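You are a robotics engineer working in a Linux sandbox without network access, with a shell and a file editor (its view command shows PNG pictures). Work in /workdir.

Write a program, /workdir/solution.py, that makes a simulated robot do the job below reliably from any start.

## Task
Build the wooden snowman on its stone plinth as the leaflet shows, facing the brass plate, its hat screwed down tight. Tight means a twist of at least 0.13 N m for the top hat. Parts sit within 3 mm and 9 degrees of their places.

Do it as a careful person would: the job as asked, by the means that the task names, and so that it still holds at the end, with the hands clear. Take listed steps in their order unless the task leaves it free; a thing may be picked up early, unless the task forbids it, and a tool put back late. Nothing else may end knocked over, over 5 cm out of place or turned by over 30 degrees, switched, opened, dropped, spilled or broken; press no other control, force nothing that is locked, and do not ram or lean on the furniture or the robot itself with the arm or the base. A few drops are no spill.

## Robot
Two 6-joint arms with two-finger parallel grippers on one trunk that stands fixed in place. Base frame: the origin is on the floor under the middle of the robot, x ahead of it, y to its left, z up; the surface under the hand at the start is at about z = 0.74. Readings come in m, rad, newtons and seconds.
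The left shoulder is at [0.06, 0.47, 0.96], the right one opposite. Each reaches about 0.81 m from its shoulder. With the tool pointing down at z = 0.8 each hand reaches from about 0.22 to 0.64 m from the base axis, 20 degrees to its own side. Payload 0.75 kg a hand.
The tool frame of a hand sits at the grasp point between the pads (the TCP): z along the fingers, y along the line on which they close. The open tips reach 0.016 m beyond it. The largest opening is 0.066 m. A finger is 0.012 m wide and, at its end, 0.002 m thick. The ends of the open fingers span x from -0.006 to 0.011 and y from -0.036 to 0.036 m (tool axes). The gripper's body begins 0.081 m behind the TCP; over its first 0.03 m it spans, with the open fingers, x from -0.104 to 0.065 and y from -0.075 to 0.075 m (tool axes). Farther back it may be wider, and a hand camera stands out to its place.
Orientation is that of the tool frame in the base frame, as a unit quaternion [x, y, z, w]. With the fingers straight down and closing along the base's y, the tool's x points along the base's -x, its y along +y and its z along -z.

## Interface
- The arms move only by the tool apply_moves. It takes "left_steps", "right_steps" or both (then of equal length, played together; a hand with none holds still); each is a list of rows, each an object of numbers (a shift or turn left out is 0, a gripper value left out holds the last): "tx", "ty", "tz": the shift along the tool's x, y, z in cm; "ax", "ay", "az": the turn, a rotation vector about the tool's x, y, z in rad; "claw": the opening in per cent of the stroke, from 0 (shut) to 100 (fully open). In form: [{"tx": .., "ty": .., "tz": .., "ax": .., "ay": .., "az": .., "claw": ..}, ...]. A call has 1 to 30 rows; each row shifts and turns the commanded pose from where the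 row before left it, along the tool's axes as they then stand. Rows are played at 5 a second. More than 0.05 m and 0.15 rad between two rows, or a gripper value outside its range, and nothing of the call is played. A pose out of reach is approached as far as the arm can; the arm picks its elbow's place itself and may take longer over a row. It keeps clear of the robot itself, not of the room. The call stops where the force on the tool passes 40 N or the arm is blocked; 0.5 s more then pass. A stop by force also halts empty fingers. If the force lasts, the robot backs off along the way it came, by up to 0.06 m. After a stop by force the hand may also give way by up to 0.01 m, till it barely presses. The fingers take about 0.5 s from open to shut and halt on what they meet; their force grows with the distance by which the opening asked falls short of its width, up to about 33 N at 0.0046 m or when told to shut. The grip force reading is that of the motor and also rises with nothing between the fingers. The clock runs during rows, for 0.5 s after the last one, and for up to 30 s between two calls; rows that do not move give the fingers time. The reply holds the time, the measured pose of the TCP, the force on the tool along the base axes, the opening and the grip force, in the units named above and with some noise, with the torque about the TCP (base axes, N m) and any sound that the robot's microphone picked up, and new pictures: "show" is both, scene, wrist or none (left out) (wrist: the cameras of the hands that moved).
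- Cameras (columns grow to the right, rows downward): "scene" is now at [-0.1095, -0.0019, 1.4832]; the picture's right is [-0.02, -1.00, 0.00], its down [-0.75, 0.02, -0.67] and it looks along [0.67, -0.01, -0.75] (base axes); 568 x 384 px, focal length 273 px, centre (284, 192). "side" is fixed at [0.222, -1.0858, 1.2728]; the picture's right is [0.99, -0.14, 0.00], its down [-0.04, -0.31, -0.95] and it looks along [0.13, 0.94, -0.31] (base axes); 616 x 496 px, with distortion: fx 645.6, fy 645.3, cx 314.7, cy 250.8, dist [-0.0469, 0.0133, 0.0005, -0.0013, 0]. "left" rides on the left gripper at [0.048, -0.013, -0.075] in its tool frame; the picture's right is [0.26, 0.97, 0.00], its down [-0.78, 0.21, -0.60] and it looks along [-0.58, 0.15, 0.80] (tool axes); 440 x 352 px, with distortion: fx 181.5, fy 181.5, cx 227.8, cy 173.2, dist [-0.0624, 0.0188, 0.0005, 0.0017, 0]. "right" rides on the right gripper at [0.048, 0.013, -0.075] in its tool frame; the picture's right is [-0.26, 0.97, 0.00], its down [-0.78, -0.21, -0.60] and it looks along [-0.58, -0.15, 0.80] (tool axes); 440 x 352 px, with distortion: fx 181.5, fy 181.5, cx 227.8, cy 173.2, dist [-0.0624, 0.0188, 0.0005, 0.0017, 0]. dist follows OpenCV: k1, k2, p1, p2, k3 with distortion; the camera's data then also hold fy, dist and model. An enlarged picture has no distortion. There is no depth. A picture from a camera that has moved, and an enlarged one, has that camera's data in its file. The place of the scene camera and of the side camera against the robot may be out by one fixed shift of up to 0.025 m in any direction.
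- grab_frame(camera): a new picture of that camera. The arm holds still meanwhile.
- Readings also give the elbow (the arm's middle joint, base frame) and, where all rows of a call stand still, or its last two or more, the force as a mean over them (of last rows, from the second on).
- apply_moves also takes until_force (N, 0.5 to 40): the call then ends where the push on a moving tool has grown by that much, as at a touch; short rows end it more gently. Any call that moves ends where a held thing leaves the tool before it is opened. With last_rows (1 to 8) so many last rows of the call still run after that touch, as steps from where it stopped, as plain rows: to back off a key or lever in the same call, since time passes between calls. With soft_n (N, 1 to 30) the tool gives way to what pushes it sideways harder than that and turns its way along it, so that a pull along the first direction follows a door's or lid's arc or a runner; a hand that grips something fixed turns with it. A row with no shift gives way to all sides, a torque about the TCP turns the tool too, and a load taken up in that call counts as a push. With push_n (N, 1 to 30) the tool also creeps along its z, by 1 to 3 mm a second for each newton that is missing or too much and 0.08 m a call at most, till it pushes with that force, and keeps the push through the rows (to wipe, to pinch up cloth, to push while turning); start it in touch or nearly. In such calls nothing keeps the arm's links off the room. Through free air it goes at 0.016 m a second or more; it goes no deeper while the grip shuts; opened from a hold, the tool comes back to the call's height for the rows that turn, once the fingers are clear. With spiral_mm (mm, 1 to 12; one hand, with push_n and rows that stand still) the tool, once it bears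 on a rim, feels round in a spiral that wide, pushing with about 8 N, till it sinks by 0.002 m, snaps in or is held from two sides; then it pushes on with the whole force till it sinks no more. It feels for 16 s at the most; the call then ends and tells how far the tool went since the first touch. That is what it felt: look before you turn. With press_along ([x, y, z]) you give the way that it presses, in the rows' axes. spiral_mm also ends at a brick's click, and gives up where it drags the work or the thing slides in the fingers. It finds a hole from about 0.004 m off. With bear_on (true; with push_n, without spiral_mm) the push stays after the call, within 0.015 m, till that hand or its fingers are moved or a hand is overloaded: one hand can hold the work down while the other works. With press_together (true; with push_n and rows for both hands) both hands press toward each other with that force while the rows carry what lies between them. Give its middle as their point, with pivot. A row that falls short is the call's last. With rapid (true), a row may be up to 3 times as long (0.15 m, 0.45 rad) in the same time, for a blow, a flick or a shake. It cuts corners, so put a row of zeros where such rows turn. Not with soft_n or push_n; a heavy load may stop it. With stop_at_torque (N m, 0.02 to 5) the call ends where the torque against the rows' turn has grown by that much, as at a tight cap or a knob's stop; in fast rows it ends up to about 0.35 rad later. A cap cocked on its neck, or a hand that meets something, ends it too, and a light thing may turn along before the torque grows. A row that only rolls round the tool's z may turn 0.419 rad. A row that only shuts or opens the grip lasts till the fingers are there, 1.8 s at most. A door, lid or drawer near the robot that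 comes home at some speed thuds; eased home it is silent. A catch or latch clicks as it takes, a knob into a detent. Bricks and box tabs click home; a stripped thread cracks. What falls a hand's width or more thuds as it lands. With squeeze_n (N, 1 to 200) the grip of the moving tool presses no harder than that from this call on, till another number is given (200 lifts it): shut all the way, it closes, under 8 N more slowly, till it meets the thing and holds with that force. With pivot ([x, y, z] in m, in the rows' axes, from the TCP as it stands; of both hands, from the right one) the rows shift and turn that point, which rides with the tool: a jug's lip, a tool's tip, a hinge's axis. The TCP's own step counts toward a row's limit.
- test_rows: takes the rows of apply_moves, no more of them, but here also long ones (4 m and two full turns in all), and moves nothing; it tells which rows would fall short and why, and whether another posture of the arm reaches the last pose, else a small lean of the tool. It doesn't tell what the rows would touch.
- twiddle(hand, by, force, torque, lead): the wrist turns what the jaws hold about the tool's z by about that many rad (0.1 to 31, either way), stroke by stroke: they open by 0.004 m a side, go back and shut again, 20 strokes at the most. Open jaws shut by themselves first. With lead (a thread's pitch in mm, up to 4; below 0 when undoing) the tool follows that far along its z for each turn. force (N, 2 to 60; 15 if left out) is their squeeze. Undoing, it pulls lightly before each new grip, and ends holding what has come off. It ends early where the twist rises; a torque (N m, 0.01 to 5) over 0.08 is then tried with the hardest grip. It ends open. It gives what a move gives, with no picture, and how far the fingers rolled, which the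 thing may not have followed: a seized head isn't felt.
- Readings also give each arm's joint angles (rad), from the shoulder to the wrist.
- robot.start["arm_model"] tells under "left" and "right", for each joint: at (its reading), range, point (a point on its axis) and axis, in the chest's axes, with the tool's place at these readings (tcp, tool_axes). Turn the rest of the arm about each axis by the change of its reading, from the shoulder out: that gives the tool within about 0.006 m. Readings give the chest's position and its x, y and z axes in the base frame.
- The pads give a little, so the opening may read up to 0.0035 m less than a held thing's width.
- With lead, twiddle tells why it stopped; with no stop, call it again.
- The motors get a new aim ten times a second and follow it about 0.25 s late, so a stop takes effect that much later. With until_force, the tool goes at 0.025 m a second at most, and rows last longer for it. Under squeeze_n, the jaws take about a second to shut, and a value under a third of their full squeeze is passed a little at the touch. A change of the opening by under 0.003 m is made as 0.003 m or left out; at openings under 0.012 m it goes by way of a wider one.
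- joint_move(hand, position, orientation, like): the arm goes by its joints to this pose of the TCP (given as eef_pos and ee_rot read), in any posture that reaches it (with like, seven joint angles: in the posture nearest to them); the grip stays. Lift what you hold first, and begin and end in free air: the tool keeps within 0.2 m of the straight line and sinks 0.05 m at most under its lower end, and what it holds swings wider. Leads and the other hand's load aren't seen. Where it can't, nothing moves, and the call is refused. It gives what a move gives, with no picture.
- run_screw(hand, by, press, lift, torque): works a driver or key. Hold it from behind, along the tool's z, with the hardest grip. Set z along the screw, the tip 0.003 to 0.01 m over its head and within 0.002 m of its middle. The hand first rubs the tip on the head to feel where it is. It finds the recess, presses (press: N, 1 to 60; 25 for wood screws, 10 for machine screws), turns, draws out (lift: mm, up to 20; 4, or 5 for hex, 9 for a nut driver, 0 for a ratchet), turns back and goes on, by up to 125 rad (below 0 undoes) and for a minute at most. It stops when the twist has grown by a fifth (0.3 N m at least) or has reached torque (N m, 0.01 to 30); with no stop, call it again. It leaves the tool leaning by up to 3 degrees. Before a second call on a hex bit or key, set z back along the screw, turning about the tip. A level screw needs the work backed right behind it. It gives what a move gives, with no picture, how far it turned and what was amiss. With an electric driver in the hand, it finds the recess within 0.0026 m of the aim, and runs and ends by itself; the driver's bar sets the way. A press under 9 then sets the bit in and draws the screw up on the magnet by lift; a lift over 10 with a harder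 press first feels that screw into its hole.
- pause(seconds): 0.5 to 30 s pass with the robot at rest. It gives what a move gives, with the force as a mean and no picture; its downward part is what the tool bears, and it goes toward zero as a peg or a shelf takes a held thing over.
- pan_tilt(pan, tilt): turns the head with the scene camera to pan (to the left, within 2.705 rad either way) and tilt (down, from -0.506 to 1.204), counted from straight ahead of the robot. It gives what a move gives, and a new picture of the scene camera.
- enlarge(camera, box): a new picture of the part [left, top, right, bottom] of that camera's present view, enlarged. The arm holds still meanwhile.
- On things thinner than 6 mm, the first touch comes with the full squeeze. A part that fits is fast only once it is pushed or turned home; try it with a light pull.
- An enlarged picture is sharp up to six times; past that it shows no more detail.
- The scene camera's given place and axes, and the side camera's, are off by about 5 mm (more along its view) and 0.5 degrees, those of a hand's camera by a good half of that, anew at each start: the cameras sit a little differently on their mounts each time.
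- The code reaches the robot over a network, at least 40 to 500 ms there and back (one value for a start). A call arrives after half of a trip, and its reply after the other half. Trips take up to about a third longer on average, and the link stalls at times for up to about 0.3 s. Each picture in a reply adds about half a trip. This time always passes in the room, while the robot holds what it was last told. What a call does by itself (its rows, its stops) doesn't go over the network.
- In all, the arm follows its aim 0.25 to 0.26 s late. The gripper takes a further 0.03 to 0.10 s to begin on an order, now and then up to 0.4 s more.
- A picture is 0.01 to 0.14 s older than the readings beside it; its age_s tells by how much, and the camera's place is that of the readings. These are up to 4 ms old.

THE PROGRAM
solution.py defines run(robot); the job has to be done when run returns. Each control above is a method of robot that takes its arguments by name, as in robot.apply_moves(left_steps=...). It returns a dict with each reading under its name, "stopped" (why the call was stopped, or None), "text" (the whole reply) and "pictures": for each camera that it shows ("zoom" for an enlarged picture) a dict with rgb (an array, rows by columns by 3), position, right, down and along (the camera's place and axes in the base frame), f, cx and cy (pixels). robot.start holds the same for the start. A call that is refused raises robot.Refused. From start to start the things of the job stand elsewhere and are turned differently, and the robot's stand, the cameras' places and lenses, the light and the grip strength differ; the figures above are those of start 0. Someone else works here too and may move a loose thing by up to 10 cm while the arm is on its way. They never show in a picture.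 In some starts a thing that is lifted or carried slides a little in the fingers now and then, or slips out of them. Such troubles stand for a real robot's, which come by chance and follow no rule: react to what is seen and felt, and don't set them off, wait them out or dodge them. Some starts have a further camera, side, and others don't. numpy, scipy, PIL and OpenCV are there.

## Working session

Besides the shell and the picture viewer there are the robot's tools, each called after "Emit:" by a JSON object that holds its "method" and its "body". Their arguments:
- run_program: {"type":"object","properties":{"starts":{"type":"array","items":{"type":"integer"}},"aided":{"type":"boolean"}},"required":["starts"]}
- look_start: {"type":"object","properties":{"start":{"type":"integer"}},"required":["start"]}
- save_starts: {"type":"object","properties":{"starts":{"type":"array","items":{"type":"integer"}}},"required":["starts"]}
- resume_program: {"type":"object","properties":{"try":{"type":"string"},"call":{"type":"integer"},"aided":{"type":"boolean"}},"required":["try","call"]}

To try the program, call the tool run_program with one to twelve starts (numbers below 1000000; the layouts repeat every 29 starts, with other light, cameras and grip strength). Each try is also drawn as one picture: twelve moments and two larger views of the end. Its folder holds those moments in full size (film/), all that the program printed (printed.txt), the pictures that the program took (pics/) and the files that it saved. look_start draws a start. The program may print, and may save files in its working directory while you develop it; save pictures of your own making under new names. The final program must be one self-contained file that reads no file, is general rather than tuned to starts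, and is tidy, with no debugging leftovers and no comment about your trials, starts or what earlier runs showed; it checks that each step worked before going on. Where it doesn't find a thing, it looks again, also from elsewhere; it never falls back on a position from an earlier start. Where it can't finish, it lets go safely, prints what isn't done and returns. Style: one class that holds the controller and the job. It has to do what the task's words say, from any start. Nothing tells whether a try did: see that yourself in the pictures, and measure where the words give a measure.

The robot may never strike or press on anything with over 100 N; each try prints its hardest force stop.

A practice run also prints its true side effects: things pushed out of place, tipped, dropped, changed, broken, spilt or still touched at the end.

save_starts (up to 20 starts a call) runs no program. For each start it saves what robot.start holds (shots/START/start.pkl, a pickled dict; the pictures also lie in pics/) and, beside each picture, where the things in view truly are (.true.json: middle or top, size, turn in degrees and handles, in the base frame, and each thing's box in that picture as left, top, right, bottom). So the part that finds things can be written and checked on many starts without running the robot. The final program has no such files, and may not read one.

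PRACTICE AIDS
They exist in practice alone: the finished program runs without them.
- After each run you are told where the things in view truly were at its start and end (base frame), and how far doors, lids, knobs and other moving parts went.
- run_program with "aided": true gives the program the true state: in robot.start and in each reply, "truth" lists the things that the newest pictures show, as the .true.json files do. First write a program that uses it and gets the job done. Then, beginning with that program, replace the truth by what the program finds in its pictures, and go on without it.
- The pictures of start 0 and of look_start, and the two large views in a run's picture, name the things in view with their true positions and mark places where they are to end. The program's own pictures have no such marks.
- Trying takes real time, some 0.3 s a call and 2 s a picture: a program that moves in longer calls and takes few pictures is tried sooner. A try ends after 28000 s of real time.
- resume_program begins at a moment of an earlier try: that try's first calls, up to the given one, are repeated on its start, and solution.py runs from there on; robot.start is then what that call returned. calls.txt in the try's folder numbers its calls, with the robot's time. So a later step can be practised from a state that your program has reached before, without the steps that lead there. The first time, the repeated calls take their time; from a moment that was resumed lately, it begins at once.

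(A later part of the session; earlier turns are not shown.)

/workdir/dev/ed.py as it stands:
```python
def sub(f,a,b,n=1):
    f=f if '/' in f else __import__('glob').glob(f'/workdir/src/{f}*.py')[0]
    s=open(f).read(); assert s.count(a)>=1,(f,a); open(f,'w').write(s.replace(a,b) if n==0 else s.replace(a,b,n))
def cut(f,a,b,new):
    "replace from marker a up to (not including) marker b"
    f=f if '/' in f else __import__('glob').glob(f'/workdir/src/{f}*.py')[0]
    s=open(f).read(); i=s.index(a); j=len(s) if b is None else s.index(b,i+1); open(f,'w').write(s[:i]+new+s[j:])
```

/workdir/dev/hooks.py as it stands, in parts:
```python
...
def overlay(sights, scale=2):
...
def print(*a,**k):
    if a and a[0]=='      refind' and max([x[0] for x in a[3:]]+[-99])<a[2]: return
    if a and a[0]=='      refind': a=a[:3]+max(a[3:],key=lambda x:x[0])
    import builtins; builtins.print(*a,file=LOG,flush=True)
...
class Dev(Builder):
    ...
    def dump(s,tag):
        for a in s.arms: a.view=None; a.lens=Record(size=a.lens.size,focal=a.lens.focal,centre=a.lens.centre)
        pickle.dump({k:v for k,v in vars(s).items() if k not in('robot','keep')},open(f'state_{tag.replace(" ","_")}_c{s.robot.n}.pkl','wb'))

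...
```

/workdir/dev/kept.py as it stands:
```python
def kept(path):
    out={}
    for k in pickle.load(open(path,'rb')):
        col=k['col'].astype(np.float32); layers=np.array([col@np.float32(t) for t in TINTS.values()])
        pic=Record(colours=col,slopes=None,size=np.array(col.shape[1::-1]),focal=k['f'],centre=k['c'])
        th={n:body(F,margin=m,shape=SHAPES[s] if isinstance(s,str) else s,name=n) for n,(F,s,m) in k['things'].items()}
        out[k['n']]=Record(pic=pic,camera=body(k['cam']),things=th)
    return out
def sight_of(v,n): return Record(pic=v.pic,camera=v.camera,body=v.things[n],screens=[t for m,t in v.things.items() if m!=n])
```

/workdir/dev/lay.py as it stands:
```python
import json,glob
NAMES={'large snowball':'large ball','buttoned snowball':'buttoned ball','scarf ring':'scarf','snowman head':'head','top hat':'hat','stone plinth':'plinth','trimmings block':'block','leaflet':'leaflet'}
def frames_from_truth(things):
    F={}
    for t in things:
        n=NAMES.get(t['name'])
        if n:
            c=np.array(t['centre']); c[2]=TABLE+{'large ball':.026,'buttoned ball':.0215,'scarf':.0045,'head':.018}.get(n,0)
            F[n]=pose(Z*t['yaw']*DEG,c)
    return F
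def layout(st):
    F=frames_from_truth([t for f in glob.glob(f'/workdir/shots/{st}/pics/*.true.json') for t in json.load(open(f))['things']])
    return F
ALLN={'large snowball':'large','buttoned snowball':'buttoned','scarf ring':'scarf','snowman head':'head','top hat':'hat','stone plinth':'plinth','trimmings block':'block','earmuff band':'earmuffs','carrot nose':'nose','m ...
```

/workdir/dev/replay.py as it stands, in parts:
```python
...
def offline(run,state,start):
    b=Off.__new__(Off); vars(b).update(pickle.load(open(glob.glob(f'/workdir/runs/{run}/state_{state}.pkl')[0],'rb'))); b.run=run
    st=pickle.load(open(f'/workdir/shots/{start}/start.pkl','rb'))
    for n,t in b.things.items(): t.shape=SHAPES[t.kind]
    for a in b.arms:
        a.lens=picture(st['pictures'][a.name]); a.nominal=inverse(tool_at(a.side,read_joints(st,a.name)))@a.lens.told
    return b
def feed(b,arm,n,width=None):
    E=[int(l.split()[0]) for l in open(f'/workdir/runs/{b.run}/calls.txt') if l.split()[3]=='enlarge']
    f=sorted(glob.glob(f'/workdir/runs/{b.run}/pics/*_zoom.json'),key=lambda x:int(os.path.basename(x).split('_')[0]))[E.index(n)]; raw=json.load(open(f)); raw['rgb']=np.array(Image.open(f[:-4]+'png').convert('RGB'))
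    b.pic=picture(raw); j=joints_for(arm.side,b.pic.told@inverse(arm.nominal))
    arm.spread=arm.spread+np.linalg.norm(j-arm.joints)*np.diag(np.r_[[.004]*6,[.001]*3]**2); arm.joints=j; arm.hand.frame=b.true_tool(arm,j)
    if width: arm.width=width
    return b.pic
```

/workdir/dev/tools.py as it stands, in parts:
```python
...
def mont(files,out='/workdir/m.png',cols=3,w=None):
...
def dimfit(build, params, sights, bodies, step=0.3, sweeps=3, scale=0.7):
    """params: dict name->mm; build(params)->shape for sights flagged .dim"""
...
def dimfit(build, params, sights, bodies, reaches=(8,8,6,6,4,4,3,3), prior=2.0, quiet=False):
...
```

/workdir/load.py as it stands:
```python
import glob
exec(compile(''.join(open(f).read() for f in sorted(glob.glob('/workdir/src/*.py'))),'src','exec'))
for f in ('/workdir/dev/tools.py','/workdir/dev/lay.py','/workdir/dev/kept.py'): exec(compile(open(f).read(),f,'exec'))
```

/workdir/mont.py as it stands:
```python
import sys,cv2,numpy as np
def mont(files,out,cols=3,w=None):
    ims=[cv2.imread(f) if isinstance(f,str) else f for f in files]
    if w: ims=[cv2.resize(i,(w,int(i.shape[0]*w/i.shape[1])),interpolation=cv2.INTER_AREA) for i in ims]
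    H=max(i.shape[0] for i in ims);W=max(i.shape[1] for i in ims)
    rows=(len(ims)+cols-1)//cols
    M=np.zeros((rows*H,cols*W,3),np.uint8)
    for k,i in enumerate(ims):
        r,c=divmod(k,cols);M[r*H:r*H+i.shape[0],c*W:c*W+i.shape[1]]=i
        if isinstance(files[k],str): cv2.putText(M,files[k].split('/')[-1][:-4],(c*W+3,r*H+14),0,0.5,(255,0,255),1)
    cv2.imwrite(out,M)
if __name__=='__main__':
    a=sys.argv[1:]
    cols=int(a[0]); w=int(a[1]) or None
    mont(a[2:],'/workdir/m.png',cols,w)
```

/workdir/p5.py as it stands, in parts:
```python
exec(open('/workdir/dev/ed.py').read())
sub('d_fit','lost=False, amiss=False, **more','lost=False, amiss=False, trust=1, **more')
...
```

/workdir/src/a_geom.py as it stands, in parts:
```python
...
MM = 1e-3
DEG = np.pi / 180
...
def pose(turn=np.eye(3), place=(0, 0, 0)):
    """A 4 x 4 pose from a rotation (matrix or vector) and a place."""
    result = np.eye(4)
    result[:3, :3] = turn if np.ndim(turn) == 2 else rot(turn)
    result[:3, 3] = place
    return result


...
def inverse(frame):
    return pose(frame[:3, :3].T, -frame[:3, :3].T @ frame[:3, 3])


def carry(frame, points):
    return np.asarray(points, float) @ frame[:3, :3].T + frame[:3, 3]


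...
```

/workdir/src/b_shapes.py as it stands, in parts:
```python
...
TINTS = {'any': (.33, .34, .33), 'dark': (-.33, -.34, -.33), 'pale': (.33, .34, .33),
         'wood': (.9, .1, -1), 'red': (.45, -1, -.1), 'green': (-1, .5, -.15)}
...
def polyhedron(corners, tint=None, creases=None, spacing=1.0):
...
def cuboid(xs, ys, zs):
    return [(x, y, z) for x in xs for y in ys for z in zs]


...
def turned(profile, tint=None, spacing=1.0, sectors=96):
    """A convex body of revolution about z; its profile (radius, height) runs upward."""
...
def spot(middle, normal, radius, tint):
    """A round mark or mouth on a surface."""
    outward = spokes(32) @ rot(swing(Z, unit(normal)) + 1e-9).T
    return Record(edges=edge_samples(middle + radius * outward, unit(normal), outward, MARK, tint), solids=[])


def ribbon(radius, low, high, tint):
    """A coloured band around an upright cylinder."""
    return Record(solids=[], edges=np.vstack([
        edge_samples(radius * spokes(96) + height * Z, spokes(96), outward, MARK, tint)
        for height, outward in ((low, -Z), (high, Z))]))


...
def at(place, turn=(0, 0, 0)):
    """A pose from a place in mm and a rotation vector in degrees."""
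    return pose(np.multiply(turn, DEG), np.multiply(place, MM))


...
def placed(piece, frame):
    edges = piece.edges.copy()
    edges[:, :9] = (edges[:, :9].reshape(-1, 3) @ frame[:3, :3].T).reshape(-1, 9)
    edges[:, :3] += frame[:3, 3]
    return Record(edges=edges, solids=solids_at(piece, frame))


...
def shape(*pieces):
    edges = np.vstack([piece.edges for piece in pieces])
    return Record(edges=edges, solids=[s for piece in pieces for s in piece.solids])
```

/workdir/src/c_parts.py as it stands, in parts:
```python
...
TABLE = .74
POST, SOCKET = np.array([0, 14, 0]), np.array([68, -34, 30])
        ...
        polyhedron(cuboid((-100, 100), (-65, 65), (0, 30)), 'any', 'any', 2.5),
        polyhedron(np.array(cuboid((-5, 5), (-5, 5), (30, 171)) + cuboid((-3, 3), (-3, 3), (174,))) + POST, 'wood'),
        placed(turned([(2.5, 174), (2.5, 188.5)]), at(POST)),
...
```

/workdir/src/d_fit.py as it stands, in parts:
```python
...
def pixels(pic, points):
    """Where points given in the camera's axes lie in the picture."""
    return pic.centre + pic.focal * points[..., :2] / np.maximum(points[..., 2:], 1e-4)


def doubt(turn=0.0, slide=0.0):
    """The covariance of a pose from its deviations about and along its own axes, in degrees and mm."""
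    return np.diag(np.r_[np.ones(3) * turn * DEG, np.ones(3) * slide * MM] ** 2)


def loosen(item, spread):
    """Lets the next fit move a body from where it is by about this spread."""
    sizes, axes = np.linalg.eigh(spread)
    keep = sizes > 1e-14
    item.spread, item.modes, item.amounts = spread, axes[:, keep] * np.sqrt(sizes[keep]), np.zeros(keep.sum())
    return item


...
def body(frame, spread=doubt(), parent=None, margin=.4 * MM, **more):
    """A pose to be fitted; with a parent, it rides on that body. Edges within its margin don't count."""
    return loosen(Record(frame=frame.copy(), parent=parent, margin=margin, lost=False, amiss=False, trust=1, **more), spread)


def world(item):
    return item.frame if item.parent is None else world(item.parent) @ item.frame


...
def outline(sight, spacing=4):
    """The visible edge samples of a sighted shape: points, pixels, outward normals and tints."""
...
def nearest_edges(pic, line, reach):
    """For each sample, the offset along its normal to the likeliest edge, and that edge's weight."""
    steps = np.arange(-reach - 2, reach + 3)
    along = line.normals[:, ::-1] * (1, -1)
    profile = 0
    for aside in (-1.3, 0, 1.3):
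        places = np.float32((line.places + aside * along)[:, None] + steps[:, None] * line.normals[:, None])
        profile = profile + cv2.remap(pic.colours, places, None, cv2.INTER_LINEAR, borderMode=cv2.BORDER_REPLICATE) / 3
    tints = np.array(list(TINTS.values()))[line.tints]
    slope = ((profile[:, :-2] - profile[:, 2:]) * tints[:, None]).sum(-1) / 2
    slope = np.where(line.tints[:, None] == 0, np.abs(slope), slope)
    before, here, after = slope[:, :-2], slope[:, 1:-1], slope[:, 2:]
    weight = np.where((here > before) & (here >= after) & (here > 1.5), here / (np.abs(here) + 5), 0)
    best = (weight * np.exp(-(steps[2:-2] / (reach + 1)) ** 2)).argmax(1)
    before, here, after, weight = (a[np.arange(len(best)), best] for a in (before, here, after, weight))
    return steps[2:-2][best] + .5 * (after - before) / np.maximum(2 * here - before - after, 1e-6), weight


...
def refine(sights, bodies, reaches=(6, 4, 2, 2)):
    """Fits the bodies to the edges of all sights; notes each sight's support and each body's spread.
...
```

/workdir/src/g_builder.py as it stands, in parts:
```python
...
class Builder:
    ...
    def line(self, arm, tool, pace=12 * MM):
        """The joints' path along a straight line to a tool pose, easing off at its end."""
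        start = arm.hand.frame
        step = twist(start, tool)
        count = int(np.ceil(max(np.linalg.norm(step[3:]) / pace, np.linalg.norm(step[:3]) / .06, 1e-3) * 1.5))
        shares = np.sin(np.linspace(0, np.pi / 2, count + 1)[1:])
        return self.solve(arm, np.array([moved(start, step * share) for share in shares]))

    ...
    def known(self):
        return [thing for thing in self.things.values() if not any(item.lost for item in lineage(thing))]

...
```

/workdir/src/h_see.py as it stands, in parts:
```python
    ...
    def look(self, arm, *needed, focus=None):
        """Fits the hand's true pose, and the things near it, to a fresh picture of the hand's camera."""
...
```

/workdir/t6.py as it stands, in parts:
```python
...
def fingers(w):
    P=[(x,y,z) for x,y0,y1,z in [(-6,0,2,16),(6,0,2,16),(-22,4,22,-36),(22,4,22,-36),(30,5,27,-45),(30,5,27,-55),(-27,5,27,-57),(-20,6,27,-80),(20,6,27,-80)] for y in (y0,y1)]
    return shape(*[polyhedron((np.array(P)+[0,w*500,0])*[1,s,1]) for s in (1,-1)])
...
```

View /workdir/m.png

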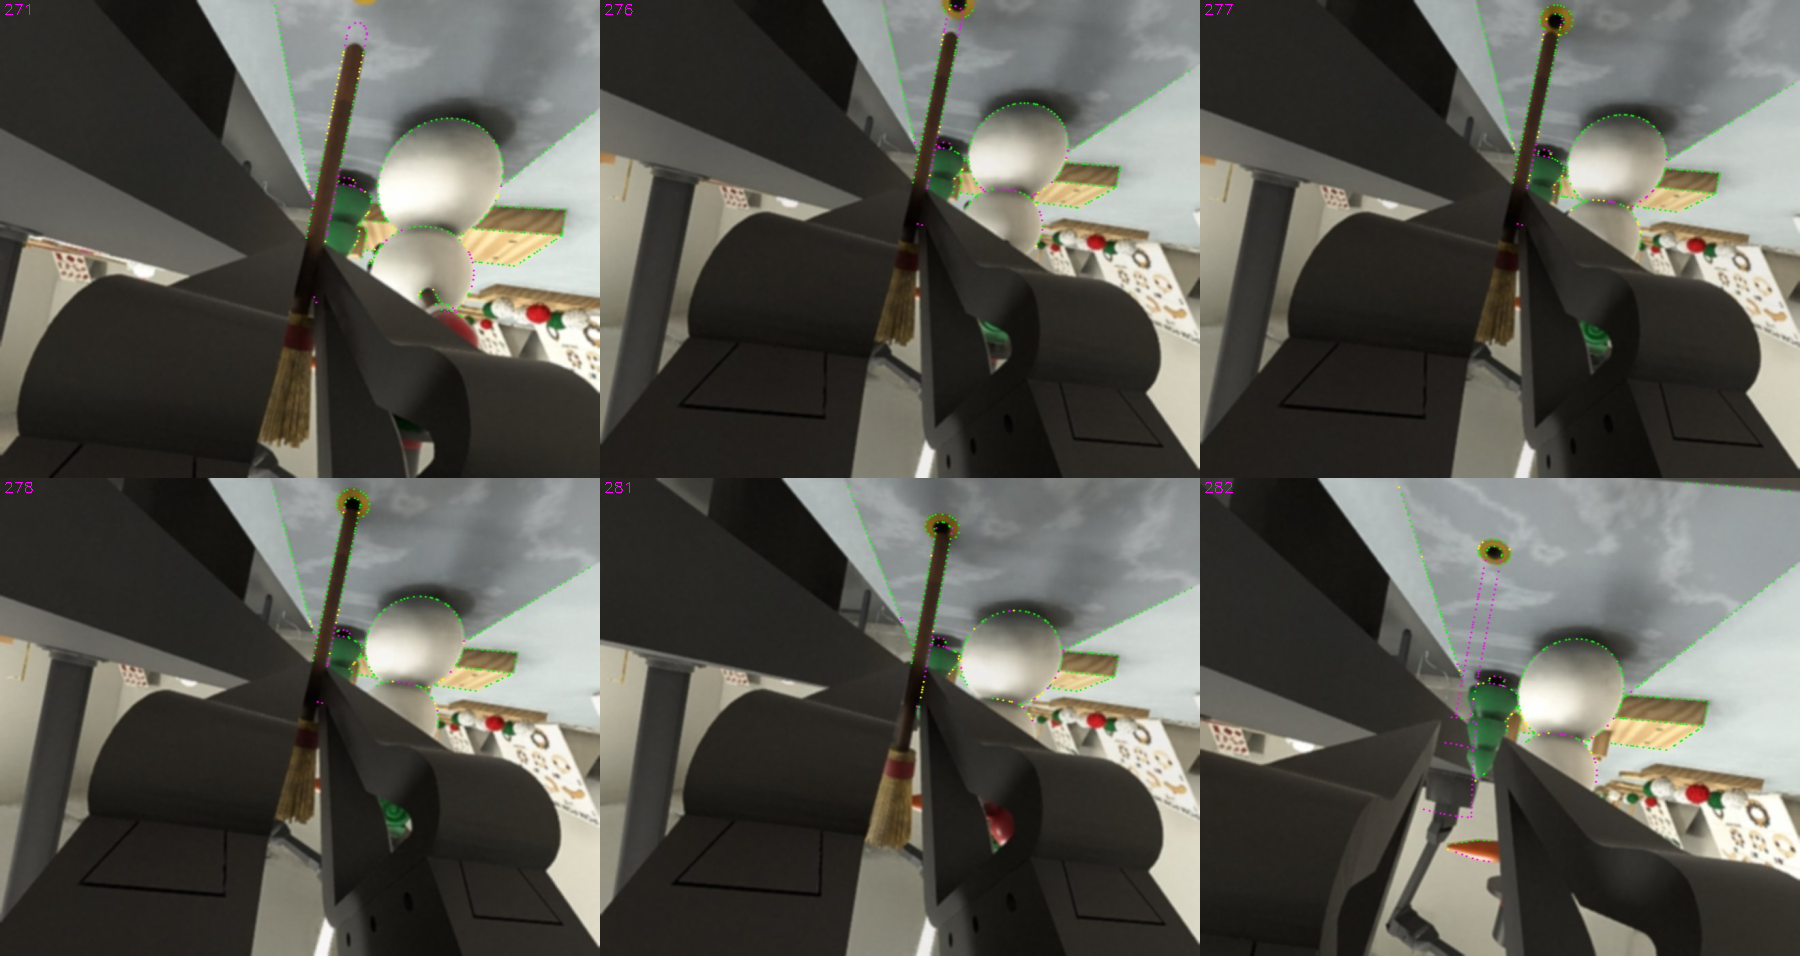

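```bash
cd /workdir; cat t20.py | head -40; for s in 2 5; do grep -e '^  \[' -e ===== runs/035_start$s/log.txt | sed -n '/===== tree/,/===== left/p' | cut -c1-130 | awk '{print $1,$2,$3,$4,$5}' | tr '\n' ';' | cut -c1-2500; echo; done
```

```text
exec(open('load.py').read()); exec(open('dev/replay.py').read())
b=offline('034_start3','left_arm_c380',3); th=b.things['right arm']; arm=b.arms[0]
_,grip=b.choose_grip(th)
for n in (391,392,394,396):
    feed(b,arm,n,.028); b.look(arm,th)
feed(b,arm,399,.013)
arm.hand.frame=arm.hand.frame; 
th.frame=inverse(grip.tool); th.frame=inverse(b.true_tool(arm,joints_for(arm.side,b.pic.told@inverse(arm.nominal))))@shift(Z*4.5e-3)@world(th) if 0 else inverse(grip.tool)@shift(Z*0)
th.parent=arm.hand; th.sway=about(grip.tool,IN_FINGERS); th.spread=th.sway/16+about(grip.tool,doubt(1,.2)); th.bed=0; arm.held=th
place=b.goal(th); first=None; k=0
for n in [399,401,403,405,407,410,412,414]+list(range(417,485,3))[:-1]+[484]:
    t=time.time()
    try: feed(b,arm,n)
    except ValueError: continue
    try: b.look(arm,th)
    except Trouble as e: print(e)
    s=[x for x in b.last if x.body is th]
    print(n,round(b.pic.focal),'hand',twist(grip.tool,inverse(th.frame))/np.repeat([DEG,MM],3),'seat',twist(b.seat(place),world(th))/np.repeat([DEG,MM],3) if n>410 else '',s and (s[0].count,round(s[0].support,2)),round(time.time()-t,2))
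    cv2.imwrite(f'/tmp/o{n}.jpg',overlay(b.last))
===== tree c 564 t;[192 c569] plinth:19/0.84 block:100/1.00 tree:31/1.00;[193 c572] block:53/1.00 tree:72/0.92 broom:104/0.80;[194 c574] block:56/1.00 tree:89/0.93 broom:106/0.76;[195 c576] block:51/1.00 tree:106/0.89 broom:95/0.83;[196 c579] block:47/1.00 tree:122/0.90 broom:27/1.00;[197 c581] block:45/1.00 tree:117/0.94 broom:19/1.00;[198 c583] block:43/1.00 tree:114/0.95 broom:44/0.91;[199 c586] block:29/1.00 tree:161/0.94 [-0.01;[200 c588] plinth:87/0.92 block:46/1.00 largeb:21/1.00;[201 c590] plinth:152/0.93 block:50/1.00 largeb:23/1.00;[202 c592] plinth:160/0.94 block:32/1.00 largeb:31/0.97;[203 c594] plinth:155/0.93 block:30/1.00 largeb:31/0.97;[204 c596] plinth:157/0.94 block:33/1.00 largeb:29/1.00;[205 c598] plinth:155/0.94 block:30/1.00 largeb:29/1.00;[206 c600] plinth:158/0.92 block:28/1.00 largeb:29/1.00;[207 c602] plinth:164/0.93 block:23/1.00 largeb:30/1.00;[208 c605] plinth:175/0.94 block:17/1.00 largeb:29/1.00;[209 c607] plinth:171/0.91 block:17/1.00 largeb:26/1.00;[210 c609] plinth:173/0.96 block:13/1.00 largeb:26/0.96;[211 c611] plinth:155/0.94 block:15/1.00 largeb:25/1.00;[212 c613] plinth:136/0.99 block:18/1.00 largeb:26/0.96;[213 c615] plinth:128/1.00 largeb:25/0.88 leftar:64/0.89;[214 c617] plinth:127/1.00 largeb:27/0.85 leftar:66/0.91;[215 c620] plinth:159/0.99 largeb:41/1.00 button:36/0.78;===== broom c 620 t;[216 c624] plinth:80/0.95 block:95/1.00 tree:55/0.87;[217 c630] plinth:35/0.86 block:75/0.99 broom:83/0.90;[218 c632] plinth:12/1.00 block:79/1.00 broom:99/0.85;[219 c634] block:78/1.00 broom:111/0.65 [;[220 c637] block:86/1.00 broom:110/0.81 [;[221 c639] block:85/1.00 broom:109/0.80 [-0.02;[222 c641] block:76/1.00 broom:113/0.83 [;[223 c643] block:80/1.00 broom:118/0.78 [;[224 c646] block:80/1.00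 broom:144/0.85 [;[225 c658] plinth:312/0.96 block:287/0.97 leafle:37/1.00;[226 c660] plinth:69/0.97 block:50/1.00 largeb:41/0.95;[227 c662] plinth:109/0.94 block:25/1.00 largeb:41/0.95;[228 c664] plinth:122/0.96 block:20/1.00 largeb:42/0.90;[229 c666] plinth:124/0.97 block:19/1.00 largeb:42/0.93;[230 c668] plinth:125/0.95 block:13/1.00 largeb:41/0.88;[231 c670] plinth:125/0.97 block:18/1.00 largeb:45/0.93;[232 c672] plinth:124/0.95 block:16/1.00 largeb:40/0.93;[233 c674] plinth:123/0.95 block:15/1.00 largeb:42/0.86;[234 c676] plinth:125/0.96 block:10/1.00 largeb:41/0.90;[235 c678] plinth:123/0.97 largeb:43/0.86 nose:24/0.71;[236 c681] plinth:124/0.98 largeb:39/0.87 nose:26/0.73;[237 c683] plinth:126/1.00 largeb:38/0.87 nose:29/0.69;[2

===== tree c 564 t;[204 c569] block:152/1.00 tree:33/1.00 broom:41/0.90;[205 c573] plinth:31/0.77 block:195/0.99 largeb:22/0.77;[206 c575] plinth:35/0.83 block:153/0.99 largeb:25/0.64;[207 c577] plinth:23/0.74 block:136/1.00 largeb:25/0.80;[208 c580] plinth:22/0.91 block:100/1.00 largeb:18/0.78;[209 c582] plinth:23/0.91 block:113/1.00 largeb:21/0.67;[210 c584] plinth:25/0.84 block:121/1.00 largeb:18/0.67;[211 c586] plinth:21/0.86 block:123/1.00 largeb:17/0.76;[212 c588] plinth:16/0.88 block:135/1.00 largeb:19/0.37;[213 c588] plinth:16/0.88 block:135/1.00 button:11/0.45;[214 c591] block:81/1.00 largeb:14/0.86 tree:145/0.93;[215 c594] plinth:186/0.89 block:158/1.00 largeb:25/0.96;[216 c596] plinth:194/0.87 block:127/1.00 largeb:31/1.00;[217 c598] plinth:193/0.90 block:130/1.00 largeb:31/1.00;[218 c600] plinth:194/0.82 block:132/1.00 largeb:31/0.97;[219 c602] plinth:195/0.74 block:127/1.00 largeb:33/0.97;[220 c604] plinth:193/0.69 block:119/1.00 largeb:32/0.97;[221 c607] plinth:192/0.68 block:116/1.00 largeb:30/1.00;[222 c609] plinth:184/0.62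 block:112/1.00 largeb:31/0.97;[223 c611] plinth:169/0.68 block:115/1.00 largeb:31/0.94;[224 c613] plinth:169/0.72 block:121/1.00 largeb:33/0.94;[225 c615] plinth:174/0.79 block:122/1.00 largeb:29/1.00;[226 c617] plinth:165/0.84 block:118/1.00 largeb:27/1.00;[227 c619] plinth:145/0.87 block:119/0.99 largeb:26/1.00;[228 c622] plinth:232/0.97 block:105/1.00 largeb:41/0.93;===== broom c 622 t;[229 c625] plinth:110/0.75 block:106/1.00 largeb:28/1.00;[230 c631] block:76/1.00 broom:83/0.90 [;[231 c633] block:75/1.00 broom:98/0.83 [;[232 c635] block:80/1.00 broom:119/0.71 [;[233 c638] block:79/1.00 broom:108/0.81 [;[234 c640] block:79/1.00 broom:112/0.80 [;[235 c642] block:74/1.00 broom:119/0.77 [-0.04;[236 c645] block:79/1.00 broom:152/0.74 [-0.;[237 c648] plinth:65/0.89 block:23/0.87 largeb:39/0.95;[238 c650] plinth:97/0.90 block:27/1.00 largeb:44/0.84;[239 c652] plinth:107/0.93 block:23/1.00 largeb:39/0.85;[240 c654] plinth:107/0.93 block:21/1.00 largeb:41/0.90;[241 c656] plinth:105/0.91 block:22/1.00 largeb:44/0.89;[242 c658] plinth:104/0.93 block:25/1.00 largeb:44/0.86;[243 c660] plinth:109/0.93 block:24/1.00 largeb:45/0.93;[244 c662] plinth:111/0.93 block:23/1.00 largeb:42/0.90;[245 c665] plinth:113/0.95 block:21/1.00 largeb:41/0.90;[246 c667] plinth:113/0.96 block:20/1.00 largeb:37/0.95;[247 c669] plinth:111/0.95 block:19/1.00 largeb:37/0.95;[248 c671] plinth:106/0.98 block:20/1.00 largeb:35/0.97;[249 c673] plinth:109/0.9
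```

```bash
cd /workdir; cat > t22.py <<'E'
exec(open('load.py').read()); exec(open('dev/replay.py').read())
import copy
V=[]
def views(run,state,start,armi,calls,width):
    b=offline(run,state,start); arm=b.arms[armi]
    for n in calls:
        feed(b,arm,n,width)
        try: b.look(arm)
        except Trouble as e: print(e)
        th={t.name:body(world(t),name=t.name,shape=t.shape,margin=t.margin) for t in b.known()}
        th['fingers']=body(world(arm.fingers),shape=arm.fingers.shape,margin=arm.fingers.margin,name='fingers')
        V.append(Record(pic=b.pic,camera=body(world(arm.camera)),things=th,tag=f'{run}_{n}'))
        print(run,n,[(x.body.name,x.count,round(x.support,2)) for x in b.last if x.body.name in('block','broom')])
import builtins
for run,st,calls1,calls2 in (('035_start2',2,(569,572,574,576),(624,630,632,634)),('035_start5',5,(569,573,575,577),(625,631,633,635))):
    for k,(state,calls) in enumerate((('hat_c*',calls1),('tree_c*',calls2))):
        L=[l for l in open(f'runs/{run}/log.txt') if l.startswith('PLAN '+('tree','broom')[k])][0].split()
        views(run,state,st,int(L[3]=='right'),calls[1:],(.037,.026)[k])
pickle.dump(V,open('/tmp/V.pkl','wb'))
mont([overlay([sight_of(v,n) for n in ('block','broom')]) for v in V],cols=4,w=480)
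E
python3 t22.py | grep -v refind
```

```text
035_start2 572 [('block', 54, np.float64(1.0)), ('broom', 107, np.float64(0.83))]
035_start2 574 [('block', 56, np.float64(1.0)), ('broom', 105, np.float64(0.77))]
035_start2 576 [('block', 51, np.float64(1.0)), ('broom', 96, np.float64(0.82))]
035_start2 630 [('block', 76, np.float64(1.0)), ('broom', 83, np.float64(0.9))]
035_start2 632 [('block', 79, np.float64(1.0)), ('broom', 103, np.float64(0.83))]
035_start2 634 [('block', 79, np.float64(1.0)), ('broom', 109, np.float64(0.64))]
035_start5 573 [('block', 195, np.float64(0.99)), ('broom', 43, np.float64(0.84))]
035_start5 575 [('block', 153, np.float64(0.99)), ('broom', 46, np.float64(0.72))]
035_start5 577 [('block', 136, np.float64(1.0)), ('broom', 43, np.float64(0.58))]
035_start5 631 [('block', 76, np.float64(1.0)), ('broom', 83, np.float64(0.9))]
035_start5 633 [('block', 75, np.float64(1.0)), ('broom', 98, np.float64(0.85))]
035_start5 635 [('block', 80, np.float64(1.0)), ('broom', 119, np.float64(0.71))]
```

View /workdir/m.png

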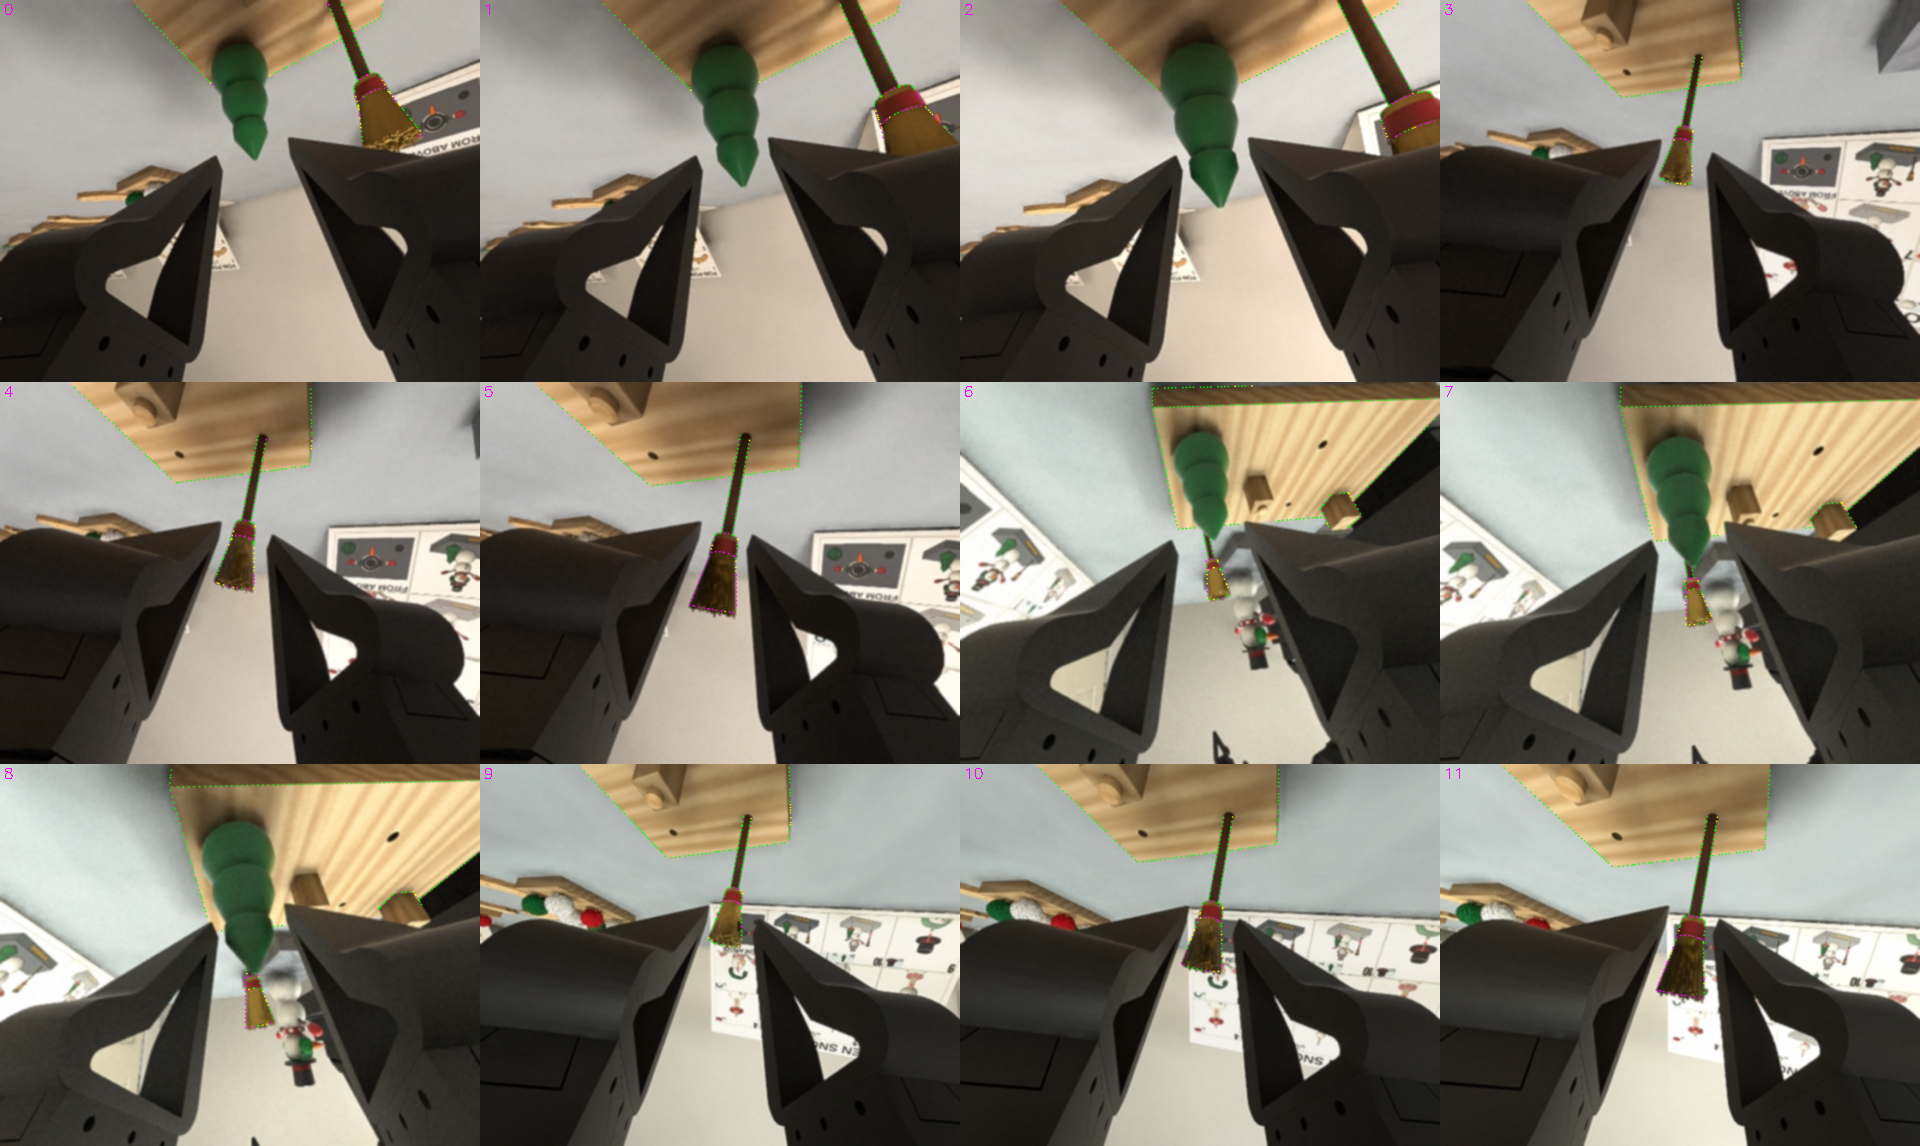

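```bash
cd /workdir; cp -r src src_bak2; cat > p6.py <<'E'
exec(open('/workdir/dev/ed.py').read())
sub('d_',"""    tints = np.array(list(TINTS.values()))[line.tints]
    slope = ((profile[:, :-2] - profile[:, 2:]) * tints[:, None]).sum(-1) / 2
    slope = np.where(line.tints[:, None] == 0, np.abs(slope), slope)
""","""    change, tints = (profile[:, :-2] - profile[:, 2:]) / 2, np.array(list(TINTS.values()))[line.tints]
    slope = np.where(line.tints[:, None] == 0, np.sqrt((change ** 2).mean(-1)), (change * tints[:, None]).sum(-1))
""")
sub('c_',"(174,))) + POST, 'wood')","(174,))) + POST, 'any')")
E
python3 p6.py; cat > t23.py <<'E'
exec(open('load.py').read())
V=pickle.load(open('/tmp/V.pkl','rb'))
def broom(p): return shape(turned([(2.2,0),(p.r0,1),(p.r0,p.z0)],'dark'), turned([(p.r1,p.z0),(p.r1,p.z1)],'any'), turned([(p.r2,p.z1),(p.r2,p.z2)],'red'), ribbon(p.r2,p.z1,p.z2,'red'), turned([(p.r3,p.z2),(p.r4,p.z4)],'any'))
S=[];B=[]
for v in V:
    t=v.things['broom']; loosen(t,doubt((1.5,1.5,0),(.3,.3,0))); B.append(t); S.append(sight_of(v,'broom'))
P=dimfit(broom,dict(r0=2.9,z0=83,r1=5.6,z1=85,r2=6.3,z2=92.5,r3=5.9,r4=10.9,z4=119),S,B,reaches=(4,4,3,3,2,2))
for s in S: refine([s],[s.body],(2,)); print(round(s.support,2),end=' ')
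def crop(s):
    im=overlay([s],3); l=outline(s); c=pixels(s.pic,carry(inverse(world(s.camera))@world(s.body),[0,0,.095]))*3
    return cv2.getRectSubPix(im,(400,400),(float(c[0]),float(c[1])))
ims=[crop(S[i]) for i in (0,1,2,5,10,11)]
def stand(p): return shape(polyhedron(cuboid((-p.hx,p.hx),(p.y0,p.y1),(24,p.top)),'any'), placed(turned([(p.r,p.top),(p.r,p.top+p.h)],'any'),at((0,(p.y0+p.y1)/2,0))),*[spot((x,y,24),Z,p.hole,'dark') for x in (35,-35) for y in (-25,80)])
S=[]
for v in V:
    S.append(sight_of(v,'block'))
P=dimfit(stand,dict(hx=8,y0=15,y1=35,top=56,r=4.5,h=4,hole=3.1),S,[loosen(S[0].body,doubt(0,.01))],reaches=(6,6,4,4,3,3,2,2))
def crop(s):
    im=overlay([s],3); l=outline(s); c=pixels(s.pic,carry(inverse(world(s.camera))@world(s.body),[0,.025,.045]))*3
    return cv2.getRectSubPix(im,(400,400),(float(c[0]),float(c[1])))
mont(ims+[crop(S[i]) for i in (3,5,6,8,9,11)],cols=4)
E
python3 t23.py
```

```text
r0=2.86(0.02) z0=83.37(0.28) r1=5.68(0.09) z1=86.47(0.26) r2=6.45(0.07) z2=93.13(0.24) r3=6.24(0.08) r4=10.77(0.11) z4=119.91(0.11)
0.92 0.92 0.99 0.94 0.98 0.95 0.98 0.96 0.96 0.93 0.97 0.95 hx=8.62(0.10) y0=17.10(0.13) y1=34.59(0.07) top=55.76(0.09) r=4.49(0.08) h=4.94(0.25) hole=3.28(0.10)
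```

View /workdir/m.png

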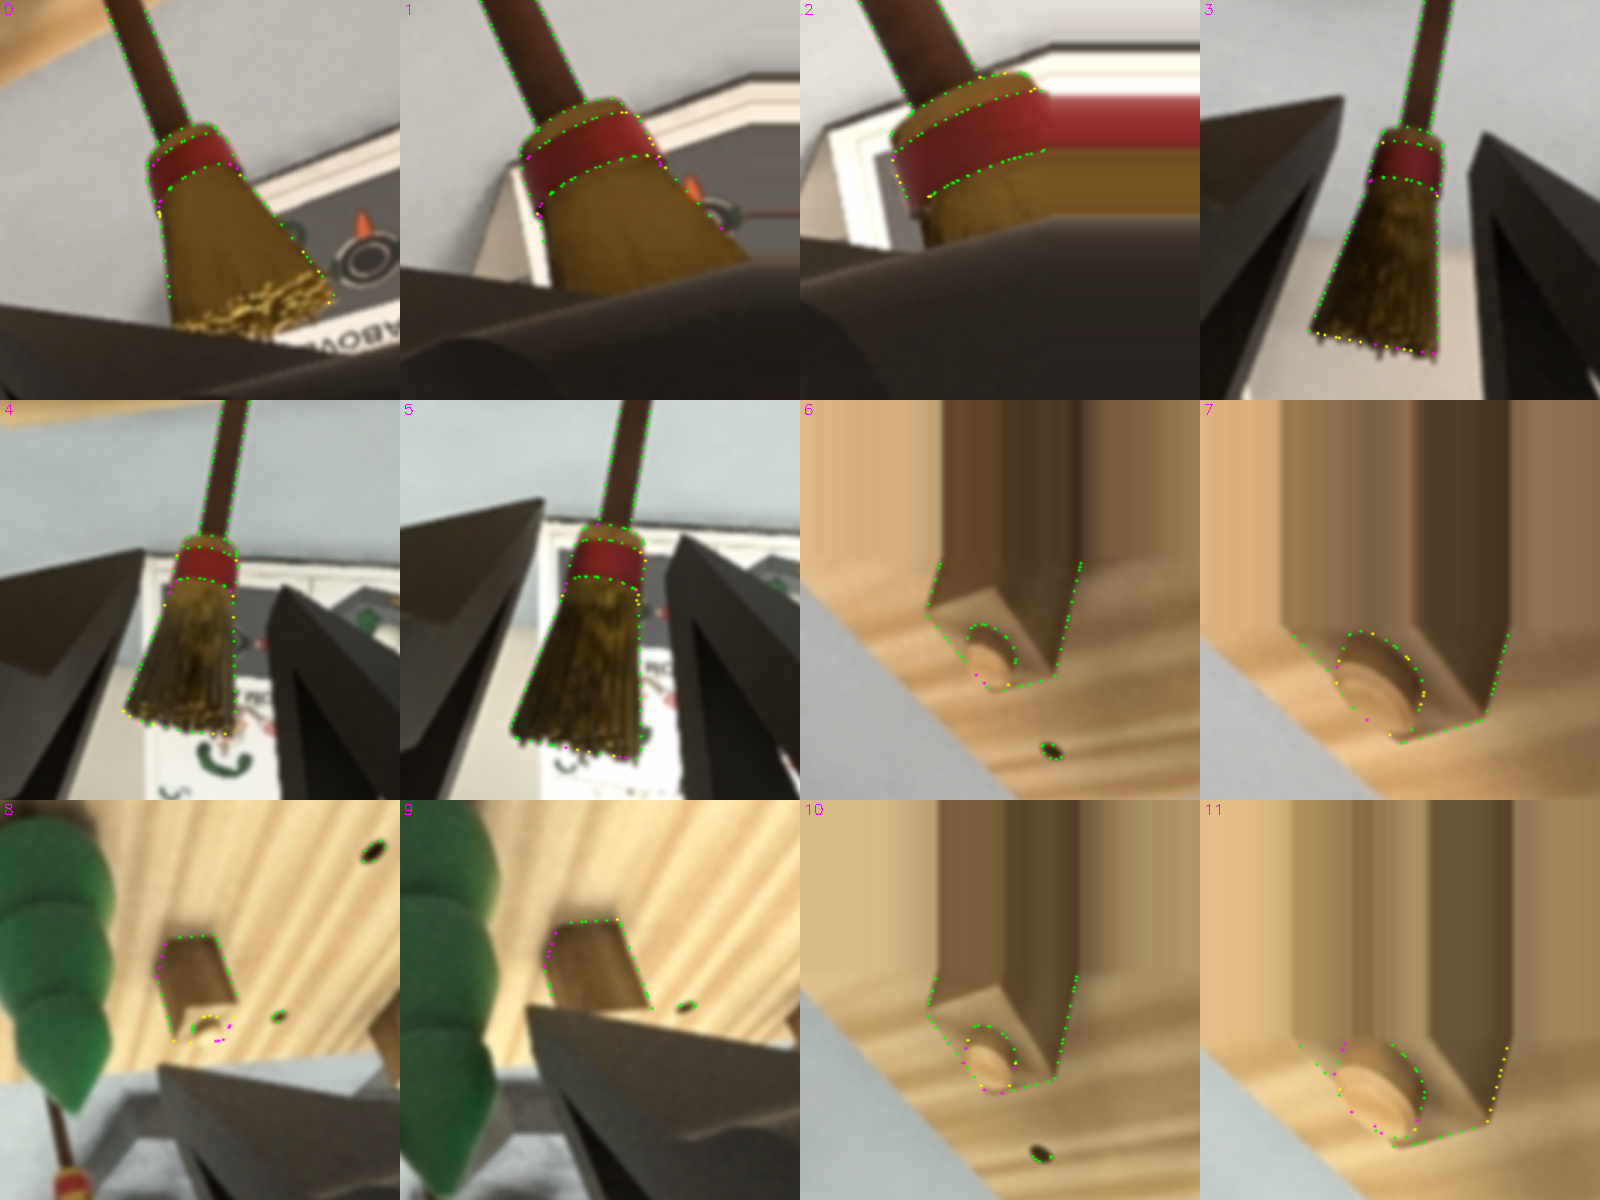

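```bash
cd /workdir; cat > t24.py <<'E'
exec(open('load.py').read())
D={}
for st in range(20):
    T={}
    for f in glob.glob(f'/workdir/shots/{st}/pics/*.true.json'):
        for t in json.load(open(f))['things']: T[(t['name'],tuple(t['centre']))]=t
    bl=[t for t in T.values() if t['name']=='trimmings block']
    if not bl: continue
    F=pose(Z*bl[0]['yaw']*DEG,[*bl[0]['centre'][:2],TABLE])
    for t in T.values():
        if t['name'] in ('earmuff band','carrot nose','mitten arm','toy broom','tall fir tree','trimmings block'):
            p=carry(inverse(F),t['centre'])/MM; D.setdefault((t['name'],p[0]>0 and t['name']=='mitten arm'),[]).append(np.r_[p,np.array(t['size'])/MM])
for k,v in D.items(): print(k,len(v),np.mean(v,0).round(2),np.std(v,0).round(2))
E
python3 t24.py
```

```text
('earmuff band', False) 20 [ 0.05 26.03 43.   59.   22.   33.  ] [0.28 0.36 0.   0.   0.   0.  ]
('carrot nose', np.False_) 20 [ -34.85 -104.39   48.     13.     13.     42.  ] [0.65 0.4  0.   0.   0.   0.  ]
('mitten arm', np.False_) 20 [-35.01 -25.1   44.    14.    14.    64.  ] [0.42 0.43 0.   0.   0.   0.  ]
('mitten arm', True) 20 [ 35.05 -25.07  44.    14.    14.    64.  ] [0.39 0.36 0.   0.   0.   0.  ]
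('toy broom', np.False_) 20 [-34.13  77.88  66.    21.    21.   120.  ] [0.54 0.45 0.   0.   0.   0.  ]
('tall fir tree', False) 20 [35.01 80.03 58.   42.   42.   99.  ] [0.54 0.45 0.   0.   0.   0.  ]
('trimmings block', False) 20 [  0.   0.  31. 130. 220.  62.] [0. 0. 0. 0. 0. 0.]
```

```bash
cd /workdir; grep -v 'joints off' runs/035_start2/log.txt | sed -n '/===== left arm c 231/,/===== right arm/p' | grep -B1 -e '^left' -e 'steer -' | cut -c1-200; grep -v 'joints off' runs/035_start2/log.txt | sed -n '/===== left arm c 704/,$p' | grep -B1 -e '^left' -e 'steer -' -e ^inspect| cut -c1-100 | head -40
```

```text
  [106 c264] plinth:149/0.82 largeb:45/0.98 button:98/0.92 scarf:47/0.85 head:77/0.99 nose:18/0.83 leftar:115/0.89 hat:68/1.00 [ 0.   -0.02  0.01 -0.18  0.09 -0.04]
steer -0.2 [ 0.05  0.05  0.17  0.03 -0.04  0.4 ] [0. 0.] -0.1
  [107 c267] plinth:145/0.80 largeb:49/0.98 button:104/0.87 scarf:52/0.83 head:86/0.99 nose:26/0.81 leftar:147/0.80 hat:98/0.98 [-0.01  0.02  0.02  0.02 -0.12 -0.05]
left [ 0.59  0.72  0.02  0.04 -0.02  2.33]
--
  [112 c278] plinth:45/1.00 largeb:41/1.00 button:81/0.85 scarf:58/0.67 head:110/1.00 nose:35/0.57 leftar:101/0.91 [-0.01  0.05  0.06  0.12  0.15  0.16]
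steer -1.0 [-1.09  1.08 -0.55 -0.34 -0.12  0.07] [0. 0.] 0.7
  [113 c281] plinth:91/0.95 largeb:62/1.00 button:88/0.80 scarf:55/0.69 head:145/0.96 nose:48/0.77 leftar:128/0.91 [ 0.02 -0.01 -0.04 -0.68 -0.16 -0.2 ]
left [-0.75  1.58 -0.47  0.08  0.02  1.67]
  [250 c715] largeb:29/1.00 button:151/0.90 scarf:28/0.89 leftar:122/0.80 earmuf:11/0.00 tree:14/0.6
steer -1.0 [-0.14  0.1   0.24 -0.01 -0.    2.01] [0. 0.] 0.7
--
  [251 c717] largeb:32/1.00 button:147/0.93 scarf:28/0.89 leftar:126/0.68 earmuf:9/0.00 tree:11/0.55
steer -3.0 [-2.43 -1.59 -0.13 -0.08 -0.18  1.22] [0. 0.] 0.1
--
  [252 c719] largeb:25/0.96 button:148/0.89 scarf:21/1.00 leftar:103/0.72 tree:11/0.55 broom:119/0.8
steer -5.0 [ 0.89 -0.04  0.26  0.04  0.25  0.5 ] [0. 0.] 0.0
--
  [254 c722] button:139/0.98 scarf:37/0.81 head:44/0.91 nose:33/0.88 leftar:149/0.81 hat:40/0.60 tre
left [ 0.06  0.46  0.4   0.02  0.   -1.58]
--
  [256 c726] plinth:110/0.99 largeb:67/1.00 button:100/0.95 scarf:53/0.75 head:72/0.97 nose:33/0.94 
inspect left arm [ 0.31  2.3  -6.65  0.12 -0.03  0.78] 1.0181564843538837
--
  [261 c737] largeb:27/1.00 button:145/0.94 scarf:24/1.00 leftar:111/0.80 tree:14/1.00 broom:129/0.8
steer -1.0 [ 0.12 -0.08  0.05 -0.   -0.01  0.29] [0. 0.] -0.6
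--
  [262 c740] largeb:11/0.91 button:143/0.95 scarf:38/0.92 head:44/0.95 nose:38/0.82 leftar:135/0.87 
left [-0.07  2.39 -3.67  0.17  0.01 -0.16]
--
  [264 c744] plinth:114/0.99 largeb:64/0.95 button:104/0.97 scarf:48/0.67 head:77/0.95 nose:31/0.97 
inspect left arm [ 0.01  0.43  0.98 -0.02  0.1   0.4 ] 0.9706454469473083
--
  [266 c750] plinth:64/0.89 largeb:85/1.00 button:104/0.79 scarf:49/0.61 head:84/0.71 nose:73/0.70 r
inspect right arm [ -0.09  -0.21 -10.29  -0.16  -0.25   0.14] 0.9134556003701709
--
  [272 c763] block:33/0.97 largeb:29/0.55 button:133/0.90 scarf:33/0.85 righta:117/0.81 tree:85/0.95
steer -1.0 [ 0.01 -0.1   0.03 -0.   -0.01  0.93] [0. 0.] -1.2
--
  [273 c765] block:31/0.94 largeb:27/0.59 button:135/0.89 scarf:39/0.82 righta:126/0.77 earmuf:13/0.
steer -3.0 [-1.76 -0.87 -0.21 -0.06 -0.11  1.19] [0. 0.] -1.0
--
  [274 c767] block:36/0.94 largeb:27/0.74 button:144/0.91 scarf:28/0.93 righta:122/0.78 earmuf:13/0.
steer -5.0 [-2.93  0.58 -0.52 -0.06 -0.16  0.48] [0. 0.] -1.1
  [275 c770] largeb:10/1.00 button:142/0.94 scarf:35/0.80 head:39/0.85 nose:37/0.78 righta:140/0.86 
left [-0.8  -0.31 -1.24 -0.01  0.05 -2.46]
--
  [277 c774] plinth:58/0.88 largeb:78/1.00 button:98/0.86 scarf:44/0.68 head:65/0.91 nose:20/0.85 ri
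inspect right arm [ 0.32 -2.78 -2.56 -0.27  0.02  1.01] 1.001314728491698
```

```bash
cd /workdir; o=runs/035_start2/ov; python3 mont.py 3 660 $o/106.jpg $o/107.jpg $o/113.jpg $o/250.jpg $o/254.jpg $o/275.jpg
```

```text
(no output)
```

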